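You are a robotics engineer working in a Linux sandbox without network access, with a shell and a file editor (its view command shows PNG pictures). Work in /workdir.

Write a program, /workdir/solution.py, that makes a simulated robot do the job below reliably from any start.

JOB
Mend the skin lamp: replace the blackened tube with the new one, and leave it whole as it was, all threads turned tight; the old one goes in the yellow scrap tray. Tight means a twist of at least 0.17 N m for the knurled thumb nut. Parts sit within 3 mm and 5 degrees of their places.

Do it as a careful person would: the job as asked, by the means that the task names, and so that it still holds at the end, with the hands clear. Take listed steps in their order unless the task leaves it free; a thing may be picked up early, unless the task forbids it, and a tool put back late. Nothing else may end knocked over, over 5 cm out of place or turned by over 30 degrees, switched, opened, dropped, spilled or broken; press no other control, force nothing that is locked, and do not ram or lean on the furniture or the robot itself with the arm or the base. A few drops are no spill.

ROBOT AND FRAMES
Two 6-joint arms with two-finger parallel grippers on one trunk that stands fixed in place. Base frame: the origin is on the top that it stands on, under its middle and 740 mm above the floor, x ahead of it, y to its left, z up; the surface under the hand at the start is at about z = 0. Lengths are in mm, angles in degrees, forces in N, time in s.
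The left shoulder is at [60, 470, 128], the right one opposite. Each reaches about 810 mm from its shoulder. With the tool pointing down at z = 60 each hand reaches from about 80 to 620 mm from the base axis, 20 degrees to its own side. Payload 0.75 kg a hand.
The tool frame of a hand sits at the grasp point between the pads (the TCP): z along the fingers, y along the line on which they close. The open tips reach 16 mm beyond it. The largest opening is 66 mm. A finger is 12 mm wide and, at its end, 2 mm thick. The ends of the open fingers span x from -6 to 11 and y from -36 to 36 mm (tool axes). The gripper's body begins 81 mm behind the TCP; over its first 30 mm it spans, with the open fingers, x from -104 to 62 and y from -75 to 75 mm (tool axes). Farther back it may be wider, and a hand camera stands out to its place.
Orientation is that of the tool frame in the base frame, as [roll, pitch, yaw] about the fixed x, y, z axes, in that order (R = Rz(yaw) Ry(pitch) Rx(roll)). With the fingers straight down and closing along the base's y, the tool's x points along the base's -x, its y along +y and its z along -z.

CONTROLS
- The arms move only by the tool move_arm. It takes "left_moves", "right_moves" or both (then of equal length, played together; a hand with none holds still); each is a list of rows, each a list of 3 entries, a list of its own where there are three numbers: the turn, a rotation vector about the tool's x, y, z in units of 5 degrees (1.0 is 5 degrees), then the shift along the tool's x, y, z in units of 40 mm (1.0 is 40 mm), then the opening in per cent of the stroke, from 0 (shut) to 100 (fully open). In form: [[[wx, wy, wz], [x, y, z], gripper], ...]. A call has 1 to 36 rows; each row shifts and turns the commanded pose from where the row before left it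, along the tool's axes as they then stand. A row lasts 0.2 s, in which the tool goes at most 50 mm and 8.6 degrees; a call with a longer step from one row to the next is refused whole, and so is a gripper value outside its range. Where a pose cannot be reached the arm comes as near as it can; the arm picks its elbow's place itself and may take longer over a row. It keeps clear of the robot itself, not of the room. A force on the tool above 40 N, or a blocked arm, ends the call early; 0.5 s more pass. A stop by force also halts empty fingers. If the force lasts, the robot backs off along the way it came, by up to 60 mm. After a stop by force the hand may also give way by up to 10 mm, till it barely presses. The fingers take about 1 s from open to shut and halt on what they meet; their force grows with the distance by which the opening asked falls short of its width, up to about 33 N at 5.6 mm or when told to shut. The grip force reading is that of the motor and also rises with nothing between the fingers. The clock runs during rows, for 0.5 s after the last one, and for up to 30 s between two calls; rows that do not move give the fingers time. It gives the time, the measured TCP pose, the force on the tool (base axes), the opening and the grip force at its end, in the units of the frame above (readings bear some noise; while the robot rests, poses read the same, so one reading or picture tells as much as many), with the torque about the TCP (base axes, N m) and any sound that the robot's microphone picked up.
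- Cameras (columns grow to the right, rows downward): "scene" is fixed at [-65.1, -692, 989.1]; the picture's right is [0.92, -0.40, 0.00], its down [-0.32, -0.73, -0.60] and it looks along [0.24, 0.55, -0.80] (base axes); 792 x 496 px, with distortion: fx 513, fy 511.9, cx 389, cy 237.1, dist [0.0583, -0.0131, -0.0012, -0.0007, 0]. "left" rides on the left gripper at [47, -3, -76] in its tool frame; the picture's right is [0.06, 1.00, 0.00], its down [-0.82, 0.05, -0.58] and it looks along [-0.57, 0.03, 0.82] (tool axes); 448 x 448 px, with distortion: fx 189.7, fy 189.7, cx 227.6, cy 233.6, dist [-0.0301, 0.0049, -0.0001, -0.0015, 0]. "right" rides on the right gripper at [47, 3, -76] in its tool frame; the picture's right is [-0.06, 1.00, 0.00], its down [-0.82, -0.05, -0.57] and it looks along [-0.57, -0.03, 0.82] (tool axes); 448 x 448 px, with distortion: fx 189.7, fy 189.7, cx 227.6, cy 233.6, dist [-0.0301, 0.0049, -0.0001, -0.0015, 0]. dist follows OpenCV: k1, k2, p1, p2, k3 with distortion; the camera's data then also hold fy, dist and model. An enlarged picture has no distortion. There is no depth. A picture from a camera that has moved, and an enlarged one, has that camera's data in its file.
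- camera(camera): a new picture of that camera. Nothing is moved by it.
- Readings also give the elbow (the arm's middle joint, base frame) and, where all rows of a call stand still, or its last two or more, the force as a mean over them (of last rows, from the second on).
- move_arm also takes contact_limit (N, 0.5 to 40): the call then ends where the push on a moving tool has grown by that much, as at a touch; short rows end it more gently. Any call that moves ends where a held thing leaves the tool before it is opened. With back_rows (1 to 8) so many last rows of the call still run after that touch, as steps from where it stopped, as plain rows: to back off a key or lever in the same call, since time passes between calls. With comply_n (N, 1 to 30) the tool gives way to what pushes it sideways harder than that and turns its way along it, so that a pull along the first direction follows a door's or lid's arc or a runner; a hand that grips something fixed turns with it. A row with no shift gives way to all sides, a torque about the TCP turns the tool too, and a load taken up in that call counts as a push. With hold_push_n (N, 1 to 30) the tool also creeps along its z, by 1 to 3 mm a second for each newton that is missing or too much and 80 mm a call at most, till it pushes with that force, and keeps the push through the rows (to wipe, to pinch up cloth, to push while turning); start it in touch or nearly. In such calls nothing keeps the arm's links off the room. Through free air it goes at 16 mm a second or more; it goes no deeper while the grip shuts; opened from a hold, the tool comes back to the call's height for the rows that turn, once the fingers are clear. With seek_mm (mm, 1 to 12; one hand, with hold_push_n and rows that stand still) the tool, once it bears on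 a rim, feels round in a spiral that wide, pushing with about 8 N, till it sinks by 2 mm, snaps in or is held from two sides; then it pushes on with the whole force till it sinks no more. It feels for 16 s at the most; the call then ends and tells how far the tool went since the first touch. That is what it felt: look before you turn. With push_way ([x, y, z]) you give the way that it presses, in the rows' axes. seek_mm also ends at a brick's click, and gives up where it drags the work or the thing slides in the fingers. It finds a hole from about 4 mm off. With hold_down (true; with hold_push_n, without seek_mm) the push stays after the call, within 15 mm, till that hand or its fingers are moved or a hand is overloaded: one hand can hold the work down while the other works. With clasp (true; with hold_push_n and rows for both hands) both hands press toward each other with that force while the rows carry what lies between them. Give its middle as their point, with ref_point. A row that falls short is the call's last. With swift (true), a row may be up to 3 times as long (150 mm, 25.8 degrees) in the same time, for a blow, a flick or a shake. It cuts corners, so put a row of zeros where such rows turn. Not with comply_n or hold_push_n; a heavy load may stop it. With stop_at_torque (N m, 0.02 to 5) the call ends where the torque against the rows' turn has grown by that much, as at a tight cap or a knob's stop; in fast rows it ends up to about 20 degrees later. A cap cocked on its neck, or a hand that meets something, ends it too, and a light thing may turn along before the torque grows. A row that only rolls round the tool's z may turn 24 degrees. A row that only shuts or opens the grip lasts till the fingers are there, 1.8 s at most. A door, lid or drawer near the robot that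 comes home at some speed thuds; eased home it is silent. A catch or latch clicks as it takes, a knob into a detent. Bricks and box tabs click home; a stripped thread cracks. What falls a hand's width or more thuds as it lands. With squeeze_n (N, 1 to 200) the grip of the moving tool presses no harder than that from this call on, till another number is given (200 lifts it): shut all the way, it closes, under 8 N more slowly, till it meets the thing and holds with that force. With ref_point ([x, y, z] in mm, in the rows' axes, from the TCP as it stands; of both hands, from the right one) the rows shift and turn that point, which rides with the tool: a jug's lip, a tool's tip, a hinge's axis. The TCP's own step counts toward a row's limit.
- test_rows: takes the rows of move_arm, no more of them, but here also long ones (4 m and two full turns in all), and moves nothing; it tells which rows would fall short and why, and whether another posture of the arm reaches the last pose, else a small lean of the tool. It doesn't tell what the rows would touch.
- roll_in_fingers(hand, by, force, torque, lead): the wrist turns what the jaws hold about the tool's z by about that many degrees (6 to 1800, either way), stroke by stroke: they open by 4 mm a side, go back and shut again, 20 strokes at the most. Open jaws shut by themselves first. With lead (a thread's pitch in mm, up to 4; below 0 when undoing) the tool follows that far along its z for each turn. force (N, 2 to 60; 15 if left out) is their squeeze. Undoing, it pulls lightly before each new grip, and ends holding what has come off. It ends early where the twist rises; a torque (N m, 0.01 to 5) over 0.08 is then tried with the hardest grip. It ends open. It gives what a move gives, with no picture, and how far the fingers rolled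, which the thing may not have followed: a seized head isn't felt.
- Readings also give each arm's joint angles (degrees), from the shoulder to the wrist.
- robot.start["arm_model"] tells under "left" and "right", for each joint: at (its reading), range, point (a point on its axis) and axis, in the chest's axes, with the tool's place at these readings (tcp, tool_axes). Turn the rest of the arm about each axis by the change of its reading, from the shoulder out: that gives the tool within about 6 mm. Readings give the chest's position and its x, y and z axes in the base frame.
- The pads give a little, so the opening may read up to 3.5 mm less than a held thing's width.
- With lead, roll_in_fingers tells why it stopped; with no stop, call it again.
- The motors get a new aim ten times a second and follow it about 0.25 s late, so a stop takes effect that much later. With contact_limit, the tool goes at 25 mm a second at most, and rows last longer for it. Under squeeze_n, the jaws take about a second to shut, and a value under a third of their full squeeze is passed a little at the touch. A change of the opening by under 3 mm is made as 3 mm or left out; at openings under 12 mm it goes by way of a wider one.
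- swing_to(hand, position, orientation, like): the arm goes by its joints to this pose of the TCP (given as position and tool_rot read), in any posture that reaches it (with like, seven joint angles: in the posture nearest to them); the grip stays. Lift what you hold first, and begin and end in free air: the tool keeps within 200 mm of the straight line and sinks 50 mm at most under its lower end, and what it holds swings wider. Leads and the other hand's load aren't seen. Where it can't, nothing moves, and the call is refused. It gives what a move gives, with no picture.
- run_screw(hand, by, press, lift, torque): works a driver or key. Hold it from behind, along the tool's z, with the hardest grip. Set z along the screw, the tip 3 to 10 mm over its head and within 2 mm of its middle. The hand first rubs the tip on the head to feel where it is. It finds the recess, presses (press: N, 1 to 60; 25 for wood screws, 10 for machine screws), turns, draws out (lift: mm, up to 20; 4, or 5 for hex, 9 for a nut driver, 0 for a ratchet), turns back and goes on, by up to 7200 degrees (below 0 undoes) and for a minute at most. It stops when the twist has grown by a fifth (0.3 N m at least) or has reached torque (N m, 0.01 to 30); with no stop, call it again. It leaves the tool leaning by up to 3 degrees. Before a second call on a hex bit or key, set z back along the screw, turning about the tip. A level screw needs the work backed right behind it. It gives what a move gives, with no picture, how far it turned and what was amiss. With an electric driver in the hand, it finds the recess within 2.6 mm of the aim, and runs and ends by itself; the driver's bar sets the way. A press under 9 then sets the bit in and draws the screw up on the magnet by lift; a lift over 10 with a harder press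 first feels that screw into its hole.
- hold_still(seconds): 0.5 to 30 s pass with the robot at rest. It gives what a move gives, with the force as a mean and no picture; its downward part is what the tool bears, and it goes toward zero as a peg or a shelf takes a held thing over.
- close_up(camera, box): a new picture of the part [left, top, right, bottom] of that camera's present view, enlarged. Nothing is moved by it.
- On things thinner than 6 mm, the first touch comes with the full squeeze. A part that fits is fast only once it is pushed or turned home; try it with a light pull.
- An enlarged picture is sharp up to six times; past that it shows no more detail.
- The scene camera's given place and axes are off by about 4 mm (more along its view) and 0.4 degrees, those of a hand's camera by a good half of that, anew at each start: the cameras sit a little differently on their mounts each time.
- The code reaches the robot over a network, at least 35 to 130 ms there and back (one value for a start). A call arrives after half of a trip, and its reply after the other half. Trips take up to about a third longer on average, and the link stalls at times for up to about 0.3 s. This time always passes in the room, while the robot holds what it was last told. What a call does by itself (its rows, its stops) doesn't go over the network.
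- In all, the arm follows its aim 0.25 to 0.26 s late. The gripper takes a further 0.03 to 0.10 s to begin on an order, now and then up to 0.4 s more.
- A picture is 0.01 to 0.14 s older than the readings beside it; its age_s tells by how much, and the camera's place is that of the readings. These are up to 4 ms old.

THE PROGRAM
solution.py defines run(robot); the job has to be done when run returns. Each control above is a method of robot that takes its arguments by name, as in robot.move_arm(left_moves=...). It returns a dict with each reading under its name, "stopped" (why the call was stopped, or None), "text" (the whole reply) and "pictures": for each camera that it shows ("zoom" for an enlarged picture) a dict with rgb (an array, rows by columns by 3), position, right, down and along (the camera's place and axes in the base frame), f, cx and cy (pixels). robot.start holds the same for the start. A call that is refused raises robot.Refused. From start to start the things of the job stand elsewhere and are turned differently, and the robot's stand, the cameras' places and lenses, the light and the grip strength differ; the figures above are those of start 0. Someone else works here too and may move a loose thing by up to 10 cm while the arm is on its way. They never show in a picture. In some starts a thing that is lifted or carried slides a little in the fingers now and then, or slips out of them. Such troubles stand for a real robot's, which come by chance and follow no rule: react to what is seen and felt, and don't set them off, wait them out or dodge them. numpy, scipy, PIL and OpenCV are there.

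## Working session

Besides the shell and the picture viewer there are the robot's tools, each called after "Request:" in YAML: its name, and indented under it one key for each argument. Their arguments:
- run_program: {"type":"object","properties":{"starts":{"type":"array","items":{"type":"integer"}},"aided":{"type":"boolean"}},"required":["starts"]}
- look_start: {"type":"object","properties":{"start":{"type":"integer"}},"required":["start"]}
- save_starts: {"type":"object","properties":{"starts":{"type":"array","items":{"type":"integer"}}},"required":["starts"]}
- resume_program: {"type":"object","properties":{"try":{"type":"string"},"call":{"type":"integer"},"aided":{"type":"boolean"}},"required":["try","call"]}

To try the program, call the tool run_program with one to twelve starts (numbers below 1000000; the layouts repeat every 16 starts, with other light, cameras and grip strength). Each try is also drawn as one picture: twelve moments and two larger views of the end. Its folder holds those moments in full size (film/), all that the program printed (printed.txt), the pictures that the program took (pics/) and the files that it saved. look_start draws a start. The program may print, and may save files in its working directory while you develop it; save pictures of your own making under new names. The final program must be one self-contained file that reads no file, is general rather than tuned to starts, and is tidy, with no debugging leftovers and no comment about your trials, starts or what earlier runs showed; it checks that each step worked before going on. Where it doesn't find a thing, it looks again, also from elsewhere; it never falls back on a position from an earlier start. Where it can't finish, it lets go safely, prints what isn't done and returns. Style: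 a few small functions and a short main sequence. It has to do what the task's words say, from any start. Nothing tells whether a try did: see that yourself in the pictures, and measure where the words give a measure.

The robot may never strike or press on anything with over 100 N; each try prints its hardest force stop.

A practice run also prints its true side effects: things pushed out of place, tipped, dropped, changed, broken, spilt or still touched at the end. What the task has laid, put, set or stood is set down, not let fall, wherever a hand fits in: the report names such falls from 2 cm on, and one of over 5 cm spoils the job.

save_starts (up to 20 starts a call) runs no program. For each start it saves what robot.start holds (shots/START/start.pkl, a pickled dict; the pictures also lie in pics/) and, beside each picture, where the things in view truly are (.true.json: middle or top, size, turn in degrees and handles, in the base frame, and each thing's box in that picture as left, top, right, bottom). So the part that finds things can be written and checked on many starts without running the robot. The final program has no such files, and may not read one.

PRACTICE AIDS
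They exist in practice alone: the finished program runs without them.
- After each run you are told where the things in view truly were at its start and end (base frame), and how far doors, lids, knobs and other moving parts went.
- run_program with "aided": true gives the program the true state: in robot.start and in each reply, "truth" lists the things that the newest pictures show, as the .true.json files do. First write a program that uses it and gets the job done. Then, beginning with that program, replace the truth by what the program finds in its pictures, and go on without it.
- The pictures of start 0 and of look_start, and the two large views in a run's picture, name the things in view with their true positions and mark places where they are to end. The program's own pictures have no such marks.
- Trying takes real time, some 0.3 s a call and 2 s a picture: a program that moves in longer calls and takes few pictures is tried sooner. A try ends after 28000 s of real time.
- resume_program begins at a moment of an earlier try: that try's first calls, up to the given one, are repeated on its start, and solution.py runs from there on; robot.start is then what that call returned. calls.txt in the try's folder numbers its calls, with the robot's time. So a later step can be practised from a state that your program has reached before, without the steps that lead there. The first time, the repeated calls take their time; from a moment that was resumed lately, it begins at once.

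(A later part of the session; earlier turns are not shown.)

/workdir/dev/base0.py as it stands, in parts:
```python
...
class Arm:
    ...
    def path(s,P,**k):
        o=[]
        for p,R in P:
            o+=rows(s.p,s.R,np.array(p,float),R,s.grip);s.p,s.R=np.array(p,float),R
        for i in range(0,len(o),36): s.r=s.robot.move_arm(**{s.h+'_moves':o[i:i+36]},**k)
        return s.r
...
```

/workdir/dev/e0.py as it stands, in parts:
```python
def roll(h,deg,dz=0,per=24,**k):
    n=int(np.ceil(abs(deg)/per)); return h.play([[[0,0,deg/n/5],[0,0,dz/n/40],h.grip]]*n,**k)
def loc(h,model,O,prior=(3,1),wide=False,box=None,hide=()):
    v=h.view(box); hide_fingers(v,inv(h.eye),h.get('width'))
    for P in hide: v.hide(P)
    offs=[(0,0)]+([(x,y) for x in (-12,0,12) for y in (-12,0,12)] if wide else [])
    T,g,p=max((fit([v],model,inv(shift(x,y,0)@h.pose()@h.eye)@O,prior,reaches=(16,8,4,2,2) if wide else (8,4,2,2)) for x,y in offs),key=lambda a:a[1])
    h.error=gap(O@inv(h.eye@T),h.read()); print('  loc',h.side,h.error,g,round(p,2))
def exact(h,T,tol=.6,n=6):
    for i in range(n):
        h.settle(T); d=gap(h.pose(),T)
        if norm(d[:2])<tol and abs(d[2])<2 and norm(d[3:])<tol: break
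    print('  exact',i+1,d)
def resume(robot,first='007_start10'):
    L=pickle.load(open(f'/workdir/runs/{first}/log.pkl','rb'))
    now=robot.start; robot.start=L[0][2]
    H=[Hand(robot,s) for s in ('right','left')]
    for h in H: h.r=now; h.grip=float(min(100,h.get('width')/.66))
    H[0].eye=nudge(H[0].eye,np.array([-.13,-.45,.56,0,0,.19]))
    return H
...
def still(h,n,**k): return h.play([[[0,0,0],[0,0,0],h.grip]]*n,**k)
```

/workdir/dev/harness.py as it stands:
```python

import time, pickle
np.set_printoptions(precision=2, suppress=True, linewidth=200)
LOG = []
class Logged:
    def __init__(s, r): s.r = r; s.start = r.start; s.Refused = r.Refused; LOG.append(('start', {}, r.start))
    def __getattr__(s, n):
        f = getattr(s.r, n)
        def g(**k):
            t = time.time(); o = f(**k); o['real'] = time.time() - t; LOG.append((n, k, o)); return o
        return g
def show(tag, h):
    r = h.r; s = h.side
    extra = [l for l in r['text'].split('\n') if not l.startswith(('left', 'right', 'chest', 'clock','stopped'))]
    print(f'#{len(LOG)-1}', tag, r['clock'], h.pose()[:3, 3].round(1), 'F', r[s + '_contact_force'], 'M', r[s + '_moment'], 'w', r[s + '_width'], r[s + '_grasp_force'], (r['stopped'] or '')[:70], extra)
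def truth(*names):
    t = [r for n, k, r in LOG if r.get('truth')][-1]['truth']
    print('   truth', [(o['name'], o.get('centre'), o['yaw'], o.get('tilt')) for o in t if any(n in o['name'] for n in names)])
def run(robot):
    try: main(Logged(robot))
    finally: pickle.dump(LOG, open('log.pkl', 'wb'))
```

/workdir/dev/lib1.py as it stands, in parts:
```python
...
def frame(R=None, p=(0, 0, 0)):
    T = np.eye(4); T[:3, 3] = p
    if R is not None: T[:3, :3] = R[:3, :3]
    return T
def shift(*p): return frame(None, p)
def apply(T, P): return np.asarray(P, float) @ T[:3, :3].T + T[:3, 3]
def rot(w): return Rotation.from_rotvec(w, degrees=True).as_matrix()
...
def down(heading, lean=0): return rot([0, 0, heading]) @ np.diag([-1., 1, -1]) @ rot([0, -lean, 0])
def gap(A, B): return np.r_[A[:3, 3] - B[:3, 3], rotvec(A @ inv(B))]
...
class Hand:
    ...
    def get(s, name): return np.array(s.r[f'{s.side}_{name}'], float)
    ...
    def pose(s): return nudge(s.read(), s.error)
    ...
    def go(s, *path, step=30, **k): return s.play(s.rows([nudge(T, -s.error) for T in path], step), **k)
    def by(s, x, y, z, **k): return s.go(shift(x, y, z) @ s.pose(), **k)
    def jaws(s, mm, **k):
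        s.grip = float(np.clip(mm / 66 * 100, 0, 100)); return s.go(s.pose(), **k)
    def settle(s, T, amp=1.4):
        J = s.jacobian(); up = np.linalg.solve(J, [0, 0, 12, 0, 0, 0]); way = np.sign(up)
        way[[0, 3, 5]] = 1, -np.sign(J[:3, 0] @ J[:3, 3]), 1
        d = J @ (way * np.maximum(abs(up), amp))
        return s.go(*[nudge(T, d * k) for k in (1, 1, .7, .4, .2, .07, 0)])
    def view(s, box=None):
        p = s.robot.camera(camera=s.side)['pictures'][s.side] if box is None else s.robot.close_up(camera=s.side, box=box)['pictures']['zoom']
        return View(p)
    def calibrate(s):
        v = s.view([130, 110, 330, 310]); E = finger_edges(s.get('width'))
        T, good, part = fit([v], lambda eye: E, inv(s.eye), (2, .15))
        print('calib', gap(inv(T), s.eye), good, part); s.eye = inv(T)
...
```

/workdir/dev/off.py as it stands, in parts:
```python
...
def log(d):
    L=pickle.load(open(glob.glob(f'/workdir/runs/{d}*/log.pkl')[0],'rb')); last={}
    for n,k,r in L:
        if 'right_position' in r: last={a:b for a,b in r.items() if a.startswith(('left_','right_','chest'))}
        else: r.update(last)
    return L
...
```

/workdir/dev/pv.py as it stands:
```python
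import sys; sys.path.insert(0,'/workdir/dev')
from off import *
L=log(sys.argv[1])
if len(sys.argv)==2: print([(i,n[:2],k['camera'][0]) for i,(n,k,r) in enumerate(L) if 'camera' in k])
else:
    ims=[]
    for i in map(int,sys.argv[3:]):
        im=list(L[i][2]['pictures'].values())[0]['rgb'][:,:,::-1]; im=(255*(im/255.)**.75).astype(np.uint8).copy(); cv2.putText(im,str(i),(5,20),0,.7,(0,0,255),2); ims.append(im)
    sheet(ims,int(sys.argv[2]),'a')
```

View /workdir/v/a.png

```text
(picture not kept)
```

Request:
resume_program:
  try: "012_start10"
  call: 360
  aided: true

```text
start 10: the program ran to its end; ended at 573 s after 56 calls; force stops 0; side effects: none; picture: runs/013_start10/film.png
truly, at the start (base frame, mm): lamp front cover middle [134.0, -130.0, 43.0], turned -90.0 degrees; white tube middle [84.0, -130.0, 30.0], turned -90.0 degrees; new tube middle [302.0, -351.0, 8.0], turned -165.0 degrees; knurled thumb nut middle [134.0, -43.0, 53.0], turned -90.0 degrees; knurled thumb nut middle [134.0, -217.0, 53.0], turned -90.0 degrees; blackened tube middle [184.0, -130.0, 30.0], turned -90.0 degrees; yellow scrap tray top [254.0, 160.0, 4.0], turned -90.0 degrees; lens tissue box middle [559.0, 420.0, 25.0], turned -79.0 degrees; tube packing rest middle [306.0, -488.0, 10.0], turned -66.0 degrees; skin lamp body middle [134.0, -198.0, 28.0], turned -90.0 degrees; leaflet middle [476.0, -16.0, 133.0], turned -91.0 degrees; yellow scrap tray middle [254.0, 160.0, 14.0], turned -90.0 degrees; drying beads tub middle [559.0, 800.0, 45.0], turned -102.0 degrees
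truly, at the end (base frame, mm): lamp front cover middle [90.0, -166.0, 43.0], turned -75.0 degrees; white tube middle [43.0, -177.0, 30.0], turned -75.0 degrees; new tube middle [139.0, -152.0, 30.0], turned -75.0 degrees; knurled thumb nut middle [272.0, -51.0, 8.0], turned -161.0 degrees; knurled thumb nut middle [175.0, -258.0, 12.0], turned -171.0 degrees; blackened tube middle [253.0, 159.0, 12.0], turned -92.0 degrees; yellow scrap tray top [261.0, 160.0, 4.0], turned -90.0 degrees; skin lamp body middle [108.0, -229.0, 28.0], turned -75.0 degrees; yellow scrap tray middle [261.0, 160.0, 14.0], turned -90.0 degrees; tube packing rest middle [306.0, -488.0, 10.0], turned -66.0 degrees; lens tissue box middle [559.0, 420.0, 25.0], turned -79.0 degrees; leaflet middle [476.0, -16.0, 133.0], turned -91.0 degrees
 turn 503.8 [ 142.2 -232.4   61.6] F [1.4, 1.7, -0.3] M [0.24, -0.13, 0.03] w 0.0 14.3  []
164.5
   truth [('lamp front cover', [110.0, -142.0, 43.0], -84.0, 0), ('knurled thumb nut', [272.0, -51.0, 8.0], -161.0, 0), ('knurled thumb nut', [174.0, -255.0, 12.0], -177.0, 90)]
#29 grip 510.9 [ 143.2 -232.9   62.1] F [0.6, 5.0, 0.3] M [-0.04, -0.08, 0.04] w 0.0 25.6  []
#30 turn 515.7 [ 141.9 -233.1   61.7] F [0.4, 0.9, -1.2] M [0.23, -0.08, -0.02] w 0.0 25.6  []
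165.0
   truth [('lamp front cover', [98.0, -163.0, 43.0], -78.0, 0), ('knurled thumb nut', [272.0, -51.0, 8.0], -161.0, 0), ('knurled thumb nut', [175.0, -258.0, 12.0], -171.0, 90)]
#34 grip 522.4 [ 142.3 -232.1   61.9] F [0.6, 0.7, 0.5] M [0.14, 0.04, -0.03] w 0.0 25.2  []
#35 turn 527.1 [ 142.2 -232.6   61.9] F [2.1, 3.8, -1.3] M [0.16, -0.14, 0.02] w 0.0 25.8  []
164.5
   truth [('lamp front cover', [93.0, -165.0, 43.0], -76.0, 0), ('knurled thumb nut', [272.0, -51.0, 8.0], -161.0, 0), ('knurled thumb nut', [175.0, -258.0, 12.0], -171.0, 90)]
#39 grip 533.7 [ 142.4 -232.2   61.8] F [-1.2, 0.9, -0.3] M [0.2, -0.24, 0.03] w 0.3 0.0  []
#40 turn 538.4 [ 141.7 -233.1   61.8] F [-0.8, -1.9, 0.0] M [0.2, -0.12, 0.02] w 0.3 0.1  []
165.0
   truth [('lamp front cover', [92.0, -165.0, 43.0], -76.0, 0), ('knurled thumb nut', [272.0, -51.0, 8.0], -161.0, 0), ('knurled thumb nut', [175.0, -258.0, 12.0], -171.0, 90)]
#44 grip 545.1 [ 142.  -233.    61.8] F [1.7, 3.0, -0.4] M [-0.04, -0.06, 0.07] w 0.0 25.8  []
#45 turn 549.9 [ 141.9 -232.7   61.8] F [0.9, 3.4, 1.8] M [-0.24, 0.05, 0.09] w 0.0 25.2  []
164.6
   truth [('lamp front cover', [90.0, -166.0, 43.0], -75.0, 0), ('knurled thumb nut', [272.0, -51.0, 8.0], -161.0, 0), ('knurled thumb nut', [175.0, -258.0, 12.0], -171.0, 90)]
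#49 grip 556.4 [ 142.2 -232.3   61.8] F [1.2, 4.3, 1.0] M [-0.29, 0.02, 0.09] w 0.0 25.6  []
#50 turn 561.1 [ 142.2 -232.7   61.8] F [-0.6, -2.3, 0.9] M [0.08, -0.06, 0.0] w 0.0 25.5  []
164.6
   truth [('lamp front cover', [90.0, -166.0, 43.0], -75.0, 0), ('knurled thumb nut', [272.0, -51.0, 8.0], -161.0, 0), ('knurled thumb nut', [175.0, -258.0, 12.0], -171.0, 90)]
#54 grip 567.8 [ 141.9 -232.9   61.8] F [2.2, 4.7, -0.6] M [-0.04, -0.09, 0.04] w 0.0 25.8  []
#55 turn 572.8 [ 142.1 -233.    61.8] F [0.3, 0.3, -0.7] M [-0.06, -0.05, 0.07] w 0.0 25.8  []
164.9
   truth [('lamp front cover', [90.0, -166.0, 43.0], -75.0, 0), ('knurled thumb nut', [272.0, -51.0, 8.0], -161.0, 0), ('knurled thumb nut', [175.0, -258.0, 12.0], -171.0, 90)]
```

```bash
cd /workdir; cat runs/013*/printed.txt | sed "s/('knurled thumb nut', \[272.0, -51.0, 8.0\], -161.0, 0), //" | cut -c1-200 | head -40
```

```text
  hole [-10.33   7.97   0.  ] [257 404  62  20 874]
  loc right [ 0.84  6.91  0.51  1.03 -3.64  3.36] 130 0.66
  exact 2 [ 0.08  0.21 -0.69  0.11 -0.15  0.03]
  loc right [ 0.17  7.22  0.55  1.15 -3.49  3.7 ] 138 0.72
off [-0.59  0.51  4.35  0.21  0.01  0.38]
   truth [('lamp front cover', [131.0, -135.0, 43.0], -88.0, 0), ('knurled thumb nut', [142.0, -233.0, 68.0], -160.0, 0)]
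  exact 5 [ 0.31  0.01  0.05  0.14  0.01 -0.03]
  loc right [ 0.57  7.07  0.51  1.22 -3.24  3.77] 137 0.71
off [ 0.7  -0.13  5.01  0.2   0.26  0.05]
   truth [('lamp front cover', [131.0, -135.0, 43.0], -88.0, 0), ('knurled thumb nut', [143.0, -234.0, 69.0], -160.0, 0)]
#15 stud 481.8 [ 142.3 -232.7   61.4] F [-0.9, -2.7, -0.3] M [0.28, -0.21, 0.03] w 23.4 13.2 stopped in row 11 (right hand): the force on the tool changed by as mu []
off [  0.4   -1.23 -10.59   0.09   0.46   0.14]
  hole [24.93 -6.98  0.  ] [ 128  107   30   78 1538]
   truth [('knurled thumb nut', [142.0, -235.0, 53.0], -160.0, 0)]
[ 68.   -9.8   0.  135.2   3.6  57.  -22.5]
#19 grip 487.2 [ 139.5 -231.1   62.2] F [-1.3, 4.2, 3.0] M [-0.21, 0.06, 0.0] w 1.4 16.3  []
#20 turn 492.4 [ 142.8 -232.9   62.3] F [1.9, 2.2, 2.2] M [-0.27, -0.02, 0.08] w 0.0 25.9  []
164.4
   truth [('lamp front cover', [129.0, -136.0, 43.0], -87.0, 0), ('knurled thumb nut', [174.0, -255.0, 12.0], -177.0, 90)]
#24 grip 499.1 [ 142.4 -232.2   63. ] F [1.2, 5.5, 1.8] M [-0.28, 0.02, 0.03] w 0.0 14.5  []
#25 turn 503.8 [ 142.2 -232.4   61.6] F [1.4, 1.7, -0.3] M [0.24, -0.13, 0.03] w 0.0 14.3  []
164.5
   truth [('lamp front cover', [110.0, -142.0, 43.0], -84.0, 0), ('knurled thumb nut', [174.0, -255.0, 12.0], -177.0, 90)]
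#29 grip 510.9 [ 143.2 -232.9   62.1] F [0.6, 5.0, 0.3] M [-0.04, -0.08, 0.04] w 0.0 25.6  []
#30 turn 515.7 [ 141.9 -233.1   61.7] F [0.4, 0.9, -1.2] M [0.23, -0.08, -0.02] w 0.0 25.6  []
165.0
   truth [('lamp front cover', [98.0, -163.0, 43.0], -78.0, 0), ('knurled thumb nut', [175.0, -258.0, 12.0], -171.0, 90)]
#34 grip 522.4 [ 142.3 -232.1   61.9] F [0.6, 0.7, 0.5] M [0.14, 0.04, -0.03] w 0.0 25.2  []
#35 turn 527.1 [ 142.2 -232.6   61.9] F [2.1, 3.8, -1.3] M [0.16, -0.14, 0.02] w 0.0 25.8  []
164.5
   truth [('lamp front cover', [93.0, -165.0, 43.0], -76.0, 0), ('knurled thumb nut', [175.0, -258.0, 12.0], -171.0, 90)]
#39 grip 533.7 [ 142.4 -232.2   61.8] F [-1.2, 0.9, -0.3] M [0.2, -0.24, 0.03] w 0.3 0.0  []
#40 turn 538.4 [ 141.7 -233.1   61.8] F [-0.8, -1.9, 0.0] M [0.2, -0.12, 0.02] w 0.3 0.1  []
165.0
   truth [('lamp front cover', [92.0, -165.0, 43.0], -76.0, 0), ('knurled thumb nut', [175.0, -258.0, 12.0], -171.0, 90)]
#44 grip 545.1 [ 142.  -233.    61.8] F [1.7, 3.0, -0.4] M [-0.04, -0.06, 0.07] w 0.0 25.8  []
#45 turn 549.9 [ 141.9 -232.7   61.8] F [0.9, 3.4, 1.8] M [-0.24, 0.05, 0.09] w 0.0 25.2  []
164.6
   truth [('lamp front cover', [90.0, -166.0, 43.0], -75.0, 0), ('knurled thumb nut', [175.0, -258.0, 12.0], -171.0, 90)]
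#49 grip 556.4 [ 142.2 -232.3   61.8] F [1.2, 4.3, 1.0] M [-0.29, 0.02, 0.09] w 0.0 25.6  []
```

```bash
cd /workdir; cat > dev/e.py <<'E'
def main(robot):
    LAMP=frame(rot([0,0,92]),[130.5,-134.5,0])
    h,l=resume(robot); h.error=np.array([-.2,7.8,0.7,1.4,-3.5,3.2]); h.grip=0
    h.by(0,0,40); P=np.array([2.26,-.12,0])
    G=frame(down(92),apply(LAMP,[-87,0,72]))@shift(*-P); h.go(shift(0,0,25)@G); loc(h,cover,LAMP,wide=True)
    exact(h,shift(0,20,5)@G,1); loc(h,cover,LAMP); h.view([170,130,290,250])
    for i in range(1):
        exact(h,shift(0,0,3)@G,.5); loc(h,cover,LAMP); print('off',gap(h.pose(),G)); truth('nut','cover')
    h.by(0,0,-25,step=2,contact_limit=6); show('stud',h); print('off',gap(h.pose(),G)); h.view([170,130,290,250]); truth('nut')
    if gap(h.pose(),G)[2]>-3:
        still(h,8,hold_push_n=8,seek_mm=3); show('seek',h); print('off',gap(h.pose(),G)); h.view([170,130,290,250]); truth('nut')
    if gap(h.pose(),G)[2]>-3: return
    print(h.get('joint angles'))
    for i in range(9):
        if i: h.jaws(32); roll(h,-165-h.get('joint angles')[6]); h.jaws(0); show('grip',h)
        if h.get('width')<20: return
        roll(h,165-h.get('joint angles')[6],.9,per=16,stop_at_torque=.15); show('turn',h); print(h.get('joint angles')[6]); h.view(); truth('nut','cover')
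        if h.r['stopped']: break
E
cat dev/lib1.py dev/harness.py dev/e0.py dev/e.py > solution.py
```

```text
(no output)
```

Request:
resume_program:
  try: "012_start10"
  call: 360
  aided: true

```text
start 10: the program ran to its end; ended at 558 s after 50 calls; force stops 0; side effects: w lamp nut2 is still touched; picture: runs/014_start10/film.png
truly, at the start (base frame, mm): lamp front cover middle [134.0, -130.0, 43.0], turned -90.0 degrees; white tube middle [84.0, -130.0, 30.0], turned -90.0 degrees; new tube middle [302.0, -351.0, 8.0], turned -165.0 degrees; knurled thumb nut middle [134.0, -43.0, 53.0], turned -90.0 degrees; knurled thumb nut middle [134.0, -217.0, 53.0], turned -90.0 degrees; blackened tube middle [184.0, -130.0, 30.0], turned -90.0 degrees; yellow scrap tray top [254.0, 160.0, 4.0], turned -90.0 degrees; lens tissue box middle [559.0, 420.0, 25.0], turned -79.0 degrees; tube packing rest middle [306.0, -488.0, 10.0], turned -66.0 degrees; skin lamp body middle [134.0, -198.0, 28.0], turned -90.0 degrees; leaflet middle [476.0, -16.0, 133.0], turned -91.0 degrees; yellow scrap tray middle [254.0, 160.0, 14.0], turned -90.0 degrees; drying beads tub middle [559.0, 800.0, 45.0], turned -102.0 degrees
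truly, at the end (base frame, mm): lamp front cover middle [138.0, -131.0, 43.0], turned -92.0 degrees; white tube middle [88.0, -128.0, 30.0], turned -92.0 degrees; new tube middle [187.0, -131.0, 30.0], turned -91.0 degrees; knurled thumb nut middle [272.0, -51.0, 8.0], turned -161.0 degrees; knurled thumb nut middle [135.0, -217.0, 53.0], turned -170.0 degrees; blackened tube middle [253.0, 159.0, 12.0], turned -92.0 degrees; yellow scrap tray top [261.0, 160.0, 4.0], turned -90.0 degrees; skin lamp body middle [136.0, -197.0, 28.0], turned -92.0 degrees; yellow scrap tray middle [261.0, 160.0, 14.0], turned -90.0 degrees; tube packing rest middle [306.0, -488.0, 10.0], turned -66.0 degrees; lens tissue box middle [559.0, 420.0, 25.0], turned -79.0 degrees; leaflet middle [476.0, -16.0, 133.0], turned -91.0 degrees
4  []
164.6
   truth [('lamp front cover', [132.0, -130.0, 43.0], -89.0, 0), ('knurled thumb nut', [272.0, -51.0, 8.0], -161.0, 0), ('knurled thumb nut', [134.0, -216.0, 58.0], 51.0, 0)]
#23 grip 493.1 [ 132.9 -217.8   61.5] F [-0.8, -2.2, 1.2] M [0.16, 0.05, -0.05] w 23.4 16.1  []
#24 turn 498.6 [ 132.6 -218.4   61.4] F [-1.1, -2.4, -0.2] M [0.07, -0.05, 0.04] w 23.1 15.0  []
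164.4
   truth [('lamp front cover', [132.0, -131.0, 43.0], -89.0, 0), ('knurled thumb nut', [272.0, -51.0, 8.0], -161.0, 0), ('knurled thumb nut', [133.0, -217.0, 57.0], 88.0, 0)]
#28 grip 504.3 [ 132.6 -218.6   61.5] F [-0.4, 2.0, -0.1] M [0.14, -0.13, 0.05] w 23.4 16.4  []
#29 turn 510.3 [ 132.3 -219.2   61.3] F [-0.9, -3.8, 0.2] M [0.29, -0.09, 0.03] w 23.1 15.2  []
164.5
   truth [('lamp front cover', [132.0, -131.0, 43.0], -90.0, 0), ('knurled thumb nut', [272.0, -51.0, 8.0], -161.0, 0), ('knurled thumb nut', [133.0, -217.0, 56.0], 125.0, 0)]
#33 grip 516.0 [ 131.9 -218.9   61.6] F [0.5, 3.2, 1.8] M [-0.23, 0.18, -0.05] w 23.4 12.5  []
#34 turn 523.2 [ 131.  -219.5   61.4] F [-1.6, -1.2, 4.6] M [0.04, -0.16, 0.12] w 23.4 16.0  []
164.0
   truth [('lamp front cover', [133.0, -130.0, 43.0], -91.0, 0), ('knurled thumb nut', [272.0, -51.0, 8.0], -161.0, 0), ('knurled thumb nut', [132.0, -216.0, 55.0], 161.0, 0)]
#38 grip 529.1 [ 131.5 -218.2   61.4] F [-2.9, -2.7, -0.1] M [0.22, -0.27, 0.0] w 23.4 12.4  []
#39 turn 536.7 [ 131.5 -219.3   61.4] F [-2.5, -5.7, 3.5] M [0.35, -0.2, 0.1] w 23.4 12.8  []
163.9
   truth [('lamp front cover', [134.0, -131.0, 43.0], -92.0, 0), ('knurled thumb nut', [272.0, -51.0, 8.0], -161.0, 0), ('knurled thumb nut', [132.0, -217.0, 54.0], -163.0, 0)]
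#43 grip 542.4 [ 132.  -218.4   61.7] F [-1.3, -1.4, 2.3] M [0.1, 0.06, -0.03] w 23.4 12.4  []
#44 turn 550.4 [ 131.9 -219.3   61.4] F [-1.0, -1.9, 2.2] M [0.35, -0.15, 0.1] w 23.4 12.8  []
163.9
   truth [('lamp front cover', [136.0, -131.0, 43.0], -92.0, 0), ('knurled thumb nut', [272.0, -51.0, 8.0], -161.0, 0), ('knurled thumb nut', [133.0, -216.0, 53.0], -127.0, 0)]
#48 grip 556.0 [ 131.4 -218.8   61.6] F [0.7, 2.4, 1.3] M [-0.18, 0.19, -0.1] w 23.4 13.1  []
#49 turn 557.7 [ 130.  -218.    61.5] F [-0.2, -2.2, -0.3] M [0.19, -0.18, -0.08] w 23.4 13.3 stopped in row 4 (right hand): the torque grew by the amount asked; th []
-115.8
   truth [('lamp front cover', [138.0, -131.0, 43.0], -92.0, 0), ('knurled thumb nut', [272.0, -51.0, 8.0], -161.0, 0), ('knurled thumb nut', [135.0, -217.0, 53.0], -170.0, 0)]
```

```bash
cd /workdir; cat runs/014*/printed.txt | sed "s/('knurled thumb nut', \[272.0, -51.0, 8.0\], -161.0, 0), //" | cut -c1-200 | head -24
```

```text
  loc right [ 0.3   7.25  0.75  1.15 -3.66  3.31] 126 0.65
  exact 2 [-0.74  0.34 -0.25 -0.17  0.03 -0.03]
  loc right [-0.7   7.77  0.96  1.45 -3.52  3.61] 127 0.67
  exact 1 [0.16 0.16 0.16 0.21 0.07 0.38]
  loc right [-0.38  7.77  0.54  1.28 -3.48  3.58] 139 0.76
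off [0.48 0.17 2.74 0.04 0.11 0.35]
   truth [('lamp front cover', [131.0, -135.0, 43.0], -88.0, 0), ('knurled thumb nut', [135.0, -221.0, 66.0], -159.0, 1)]
#10 stud 467.6 [ 133.5 -219.5   71.8] F [0.6, 2.2, 0.6] M [0.16, -0.1, 0.0] w 23.4 12.8 stopped in row 3 (right hand): the force on the tool changed by as muc []
off [ 0.18 -0.33 -0.16  0.14  0.11  0.36]
   truth [('knurled thumb nut', [135.0, -222.0, 64.0], -159.0, 1)]
#12 seek 472.3 [ 133.  -218.8   62.6] F [0.7, 1.2, 3.0] M [-0.13, -0.07, 0.09] w 23.4 13.0 stopped in row 8 (right hand): it sank and bears again, or is held fro ['the right tool went since the first 
off [-0.32  0.37 -9.36  0.36  0.33 -0.13]
   truth [('knurled thumb nut', [134.0, -221.0, 59.0], -160.0, 0)]
[ 70.6  -8.4   0.  133.4   4.   57.1 -19.9]
#14 turn 475.3 [ 132.5 -218.6   62.4] F [0.4, 0.1, 5.3] M [-0.27, 0.08, 0.07] w 23.4 12.8  []
164.5
   truth [('lamp front cover', [132.0, -129.0, 43.0], -88.0, 0), ('knurled thumb nut', [133.0, -215.0, 58.0], 16.0, 0)]
#18 grip 481.2 [ 132.1 -217.9   62.2] F [-1.1, -2.3, 0.2] M [0.17, 0.03, -0.06] w 23.4 16.0  []
#19 turn 487.6 [ 132.7 -219.    61.6] F [0.7, 0.8, 2.7] M [-0.18, 0.02, 0.02] w 23.1 15.4  []
164.6
   truth [('lamp front cover', [132.0, -130.0, 43.0], -89.0, 0), ('knurled thumb nut', [134.0, -216.0, 58.0], 51.0, 0)]
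#23 grip 493.1 [ 132.9 -217.8   61.5] F [-0.8, -2.2, 1.2] M [0.16, 0.05, -0.05] w 23.4 16.1  []
#24 turn 498.6 [ 132.6 -218.4   61.4] F [-1.1, -2.4, -0.2] M [0.07, -0.05, 0.04] w 23.1 15.0  []
164.4
```

```bash
cd /workdir; cat > dev/e.py <<'E'
def main(robot):
    h,l=resume(robot); h.error=np.array([-.2,7.8,0.7,1.4,-3.5,3.2]); h.grip=0
    h.jaws(32); T=frame(down(-80),h.pose()[:3,3]+[0,0,5]); exact(h,shift(2,0,15)@frame(h.pose(),h.pose()[:3,3]+[0,0,5])); h.by(0,0,-15,step=5)
    h.jaws(0,squeeze_n=200)
    def rep():
        h.view(); t=LOG[-1][2]['truth']
        print(h.get('joint angles')[6],h.get('moment'),h.get('contact_force'),h.get('width'),[(o['yaw']) for o in t if o['name'] in ('lamp front cover','knurled thumb nut') and o['centre'][2]>20],[x for x in h.r['text'].split('\n') if 'heard' in x],h.r['stopped'])
    rep()
    for i in range(16): roll(h,4 if i<10 else 10); rep()
    print('back')
    for i in range(14): roll(h,-4 if i<10 else -10); rep()
E
cat dev/lib1.py dev/harness.py dev/e0.py dev/e.py > solution.py
```

```text
(no output)
```

Request:
resume_program:
  try: "014_start10"
  call: 410
  aided: true

```text
start 10: the program ran to its end; ended at 589 s after 66 calls; force stops 0; side effects: w lamp nut2 is still touched; picture: runs/015_start10/film.png
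truly, at the start (base frame, mm): lamp front cover middle [134.0, -130.0, 43.0], turned -90.0 degrees; white tube middle [84.0, -130.0, 30.0], turned -90.0 degrees; new tube middle [302.0, -351.0, 8.0], turned -165.0 degrees; knurled thumb nut middle [134.0, -43.0, 53.0], turned -90.0 degrees; knurled thumb nut middle [134.0, -217.0, 53.0], turned -90.0 degrees; blackened tube middle [184.0, -130.0, 30.0], turned -90.0 degrees; yellow scrap tray top [254.0, 160.0, 4.0], turned -90.0 degrees; lens tissue box middle [559.0, 420.0, 25.0], turned -79.0 degrees; tube packing rest middle [306.0, -488.0, 10.0], turned -66.0 degrees; skin lamp body middle [134.0, -198.0, 28.0], turned -90.0 degrees; leaflet middle [476.0, -16.0, 133.0], turned -91.0 degrees; yellow scrap tray middle [254.0, 160.0, 14.0], turned -90.0 degrees; drying beads tub middle [559.0, 800.0, 45.0], turned -102.0 degrees
truly, at the end (base frame, mm): lamp front cover middle [150.0, -135.0, 43.0], turned -101.0 degrees; white tube middle [100.0, -125.0, 30.0], turned -100.0 degrees; new tube middle [199.0, -143.0, 30.0], turned -100.0 degrees; knurled thumb nut middle [272.0, -51.0, 8.0], turned -161.0 degrees; knurled thumb nut middle [134.0, -220.0, 53.0], turned -123.0 degrees; blackened tube middle [253.0, 159.0, 12.0], turned -92.0 degrees; yellow scrap tray top [261.0, 160.0, 4.0], turned -90.0 degrees; skin lamp body middle [137.0, -200.0, 28.0], turned -100.0 degrees; yellow scrap tray middle [261.0, 160.0, 14.0], turned -90.0 degrees; tube packing rest middle [306.0, -488.0, 10.0], turned -66.0 degrees; lens tissue box middle [559.0, 420.0, 25.0], turned -79.0 degrees; leaflet middle [476.0, -16.0, 133.0], turned -91.0 degrees
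  exact 2 [ 0.1   0.2   0.3  -0.09 -0.01 -0.1 ]
-116.8 [ 0.31 -0.07 -0.04] [-2.2 -1.6  5.9] 23.1 [-92.0, -170.0] [] None
-115.1 [-0.18 -0.03  0.42] [-0.2  1.   6.9] 23.1 [-92.0, -172.0] [] None
-111.5 [-0.28  0.08  0.4 ] [0.5 1.1 6.5] 23.1 [-92.0, -175.0] [] None
-107.7 [-0.28  0.05  0.47] [2.5 3.6 7.5] 23.1 [-92.0, -178.0] [] None
-104.0 [-0.28  0.09  0.52] [3.  4.4 8.5] 23.1 [-92.0, 180.0] [] None
-99.8 [-0.3   0.04  0.59] [2.4 2.  8.8] 23.1 [-92.0, 178.0] [] None
-95.9 [-0.25 -0.08  0.53] [-0.5 -1.   6.8] 23.4 [-92.0, 177.0] [] None
-90.6 [-0.25  0.17  0.34] [0.5 1.4 4.6] 23.8 [-92.0, 177.0] [] None
-87.0 [-0.29 -0.07  0.46] [-1.  -2.5  6. ] 23.8 [-92.0, 177.0] [] None
-82.0 [-0.11  0.12  0.2 ] [1.5 2.3 5.2] 23.8 [-92.0, 177.0] [] None
-78.0 [-0.22  0.08  0.24] [0.5 3.5 5.9] 23.4 [-92.0, 177.0] [] None
-68.8 [-0.03 -0.02  0.3 ] [-0.3 -0.2  4.2] 23.1 [-92.0, 176.0] [] None
-59.1 [ 0.3  -0.05  0.39] [-1.4 -3.8  3.7] 23.1 [-97.0, 171.0] [] None
-49.6 [ 0.24 -0.06  0.42] [ 0.  -0.4  2.3] 23.4 [-101.0, 167.0] [] None
-38.9 [ 0.12 -0.13  0.33] [-0.6 -1.   1.9] 23.8 [-101.0, 167.0] [] None
-27.1 [-0.01 -0.04  0.07] [-0.8  0.4  3.2] 23.1 [-101.0, 167.0] [] None
-19.7 [ 0.22 -0.16  0.52] [0.3 0.9 3.7] 23.1 [-101.0, 167.0] [] None
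back
-20.0 [ 0.08 -0.32 -0.06] [-1.  -2.1  4.5] 22.8 [-101.0, 166.0] [] None
-22.5 [-0.23 -0.16 -0.27] [-1.3  1.2  3.4] 22.8 [-101.0, 167.0] [] None
-25.5 [ 0.1  -0.3  -0.47] [-1.2  1.3  4.9] 22.8 [-101.0, 167.0] [] None
-29.6 [ 0.15 -0.25 -0.51] [-1.1  0.1  3.1] 23.1 [-101.0, 170.0] [] None
-34.4 [ 0.13 -0.22 -0.33] [-1.1 -1.2  5.2] 23.1 [-101.0, 175.0] [] None
-38.8 [ 0.01 -0.11 -0.26] [-0.7 -0.9  5.7] 23.1 [-101.0, 179.0] [] None
-43.3 [ 0.1  -0.12 -0.13] [-1.9 -0.6  6.8] 23.1 [-101.0, -176.0] [] None
-47.8 [ 0.14 -0.13 -0.07] [-0.1 -0.2  6.6] 23.1 [-101.0, -172.0] [] None
-52.1 [ 0.15 -0.19 -0.05] [-0.6 -0.1  7.3] 23.1 [-101.0, -168.0] [] None
-56.2 [ 0.17 -0.07 -0.1 ] [ 0.5 -2.9  6.2] 23.1 [-101.0, -163.0] [] None
-66.3 [ 0.2  -0.06 -0.05] [-0.9 -1.1  5.5] 23.1 [-101.0, -153.0] [] None
-76.3 [ 0.03 -0.09 -0.03] [ 0.4 -0.8  5.8] 23.1 [-101.0, -143.0] [] None
-86.5 [ 0.17 -0.26  0.01] [0.  1.3 3.3] 23.1 [-101.0, -133.0] [] None
-96.3 [ 0.08 -0.07 -0.05] [ 0.4 -2.2  6.3] 22.8 [-101.0, -123.0] [] None
```

```bash
cd /workdir; nproc; free -g | head -2; python3 - <<'E'
import sys; sys.path.insert(0,'dev')
from off import *
L=log('009')
for i,(n,k,r) in enumerate(L):
    if i>49: print(i,n,r['left_position'],r['left_contact_force'],[(o['name'],o.get('centre')) for o in r.get('truth',[]) if 'tray' in o['name'] and 'centre' in o] if n=='camera' else '')
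for s in range(16):
    d=pickle.load(open(f'shots/{s}/start.pkl','rb')); p=d['pictures']['scene']; print(s,np.round(p['position']),round(p['f']),d['chest position'],d['right_position'],d['right_tool_rot'],d['left_position'])
E
python3 dev/pv.py 009 4 17 19 53 56
```

```text
2
               total        used        free      shared  buff/cache   available
Mem:               3           0           3           0           0           3
50 move_arm [188.2, -125.7, 98.3] [0.2, -1.1, -7.4] 
51 move_arm [188.3, -125.8, 98.9] [0.7, -0.9, -6.8] 
52 move_arm [260.0, 167.7, 103.2] [6.9, -7.0, -2.3] 
53 camera [260.0, 167.7, 103.2] [6.9, -7.0, -2.3] [('yellow scrap tray', [254.0, 160.0, 14.0])]
54 move_arm [260.4, 172.2, 51.7] [1.1, 0.0, 4.7] 
55 move_arm [262.2, 170.9, 25.7] [-0.6, -1.2, -0.6] 
56 camera [262.2, 170.9, 25.7] [-0.6, -1.2, -0.6] [('yellow scrap tray', [255.0, 159.0, 14.0])]
57 move_arm [260.8, 171.1, 26.0] [-1.4, 1.7, 2.9] 
58 move_arm [260.2, 172.5, 98.2] [-1.3, -1.1, -6.1] 
59 move_arm [253.0, 328.0, 228.0] [-1.6, -0.4, -4.6] 
0 [ -65. -692.  989.] 513 [-0.1, 0.0, 128.1] [298.4, -390.7, 314.2] [-179.7, -0.7, -179.9] [394.8, 470.5, 202.7]
1 [-357.  537.  863.] 686 [0.1, -0.0, 128.0] [283.6, -307.7, 344.0] [-179.6, -0.7, -179.9] [395.1, 470.8, 203.0]
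2 [-443. -839. 1109.] 686 [-0.2, 0.1, 128.1] [356.9, -469.3, 271.1] [-179.9, -0.8, 179.9] [396.4, 469.2, 265.7]
3 [-112.  694.  897.] 686 [-0.3, 0.0, 128.1] [287.7, -428.6, 294.7] [-179.7, -0.6, -180.0] [397.0, 470.0, 289.7]
4 [-42. 599. 978.] 686 [-0.1, -0.0, 128.0] [316.1, -474.5, 297.1] [-179.9, -0.7, 179.9] [396.6, 469.8, 291.8]
5 [-185.  604.  903.] 685 [-0.1, -0.2, 128.1] [289.8, -302.1, 343.7] [-179.5, -0.6, -179.9] [395.2, 469.4, 203.3]
6 [-195.  672.  843.] 682 [0.2, 0.1, 127.9] [272.9, -417.9, 313.9] [-179.7, -0.5, 180.0] [395.4, 469.1, 203.2]
7 [-319.  640.  805.] 654 [0.1, 0.1, 127.9] [272.2, -358.8, 342.4] [-179.8, -0.6, 180.0] [395.4, 470.5, 202.9]
8 [-366.  705.  731.] 670 [-0.2, -0.1, 127.9] [342.2, -364.7, 241.9] [-179.6, -0.7, -179.9] [395.4, 470.5, 235.8]
9 [-334.  453. 1018.] 686 [-0.1, 0.0, 128.0] [352.2, -446.3, 287.3] [-179.8, -0.8, -180.0] [396.2, 469.4, 282.1]
10 [-132.  584.  948.] 666 [-0.2, -0.2, 128.0] [322.1, -355.7, 255.9] [-179.8, -0.8, -180.0] [396.0, 468.9, 250.6]
11 [-467. -557.  765.] 686 [-0.0, 0.0, 127.9] [348.2, -410.4, 310.0] [-179.8, -0.7, -180.0] [395.3, 469.4, 202.9]
12 [-320.  552.  611.] 681 [-0.0, -0.0, 128.1] [262.1, -326.6, 326.1] [-179.5, -0.6, 180.0] [288.4, -9.4, 216.9]
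13 [-270.  574.  913.] 665 [0.1, 0.1, 128.0] [316.3, -367.7, 288.9] [-179.6, -0.7, 180.0] [396.5, 469.3, 283.5]
14 [-425.  498.  888.] 686 [0.1, -0.1, 128.0] [303.4, -376.8, 262.4] [-179.8, -0.8, -180.0] [396.2, 470.2, 257.2]
15 [-304.  664.  807.] 664 [-0.0, 0.0, 127.8] [329.6, -494.3, 244.5] [-179.9, -0.8, 179.9] [395.9, 469.2, 239.3]
```

View /workdir/v/a.png

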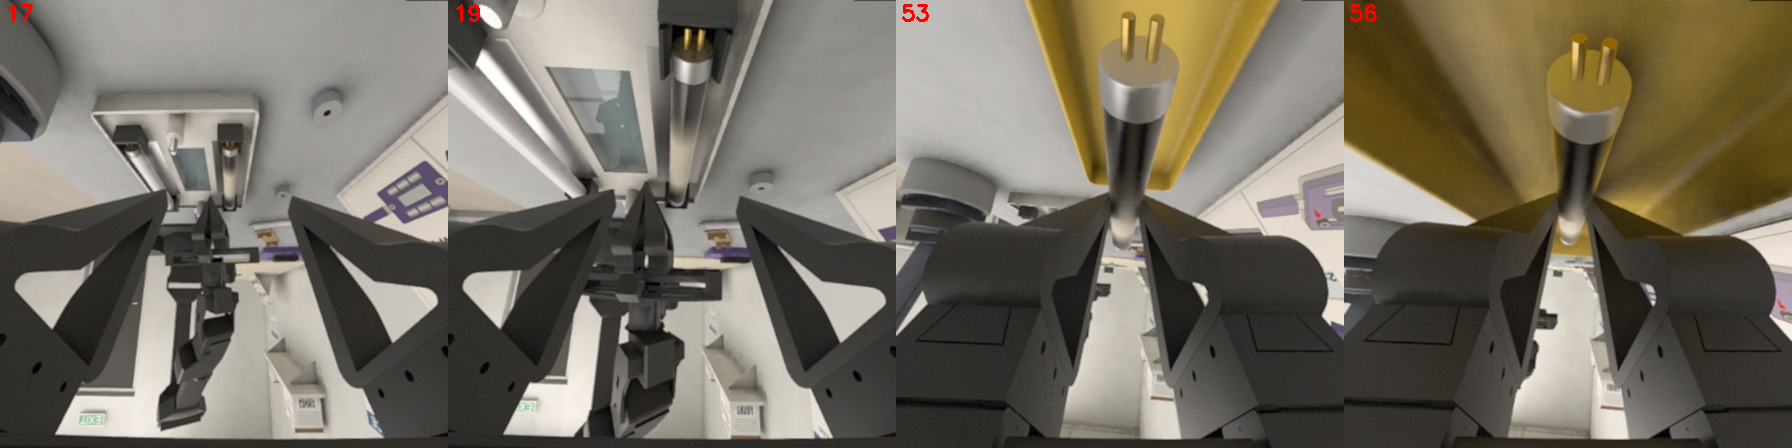

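```bash
cd /workdir; cat > dev/e.py <<'E'
def main(robot):
    h,l=Hand(robot,'right'),Hand(robot,'left')
    LAMP=frame(rot([0,0,90]),[134,-130,0])
    l.go(frame(down(0),(380,470,260))); l.jaws(40); l.calibrate()
    h.go(frame(down(0),(300,-600,330))); h.jaws(40); h.calibrate(); h.jaws(66); h.view(); robot.camera(camera='scene')
    t=[o for n,k,r in LOG for o in r.get('truth',[]) if o['name']=='new tube'][0]
    h.go(frame(down(90),(160,-170,200))); h.view()
    h.go(frame(down(90),(134,-160,150))); loc(h,cover,LAMP,(10,5),True); loc(h,cover,LAMP,(10,5),True)
    h.settle(frame(down(90),(134,-217,100))); loc(h,cover,LAMP,(4,1),True); h.view([170,130,290,250]); show('nut',h)
    a=(t['yaw']+60)%180-60
    h.go(frame(down(60),(200,-300,170)),frame(down(a),(*t['centre'][:2],170))@shift(25,0,0)); h.view()
    h.settle(frame(down(a),(*t['centre'][:2],70))); h.view(); show('tube',h)
E
cat dev/lib1.py dev/harness.py dev/e0.py dev/e.py > solution.py
```

```text
(no output)
```

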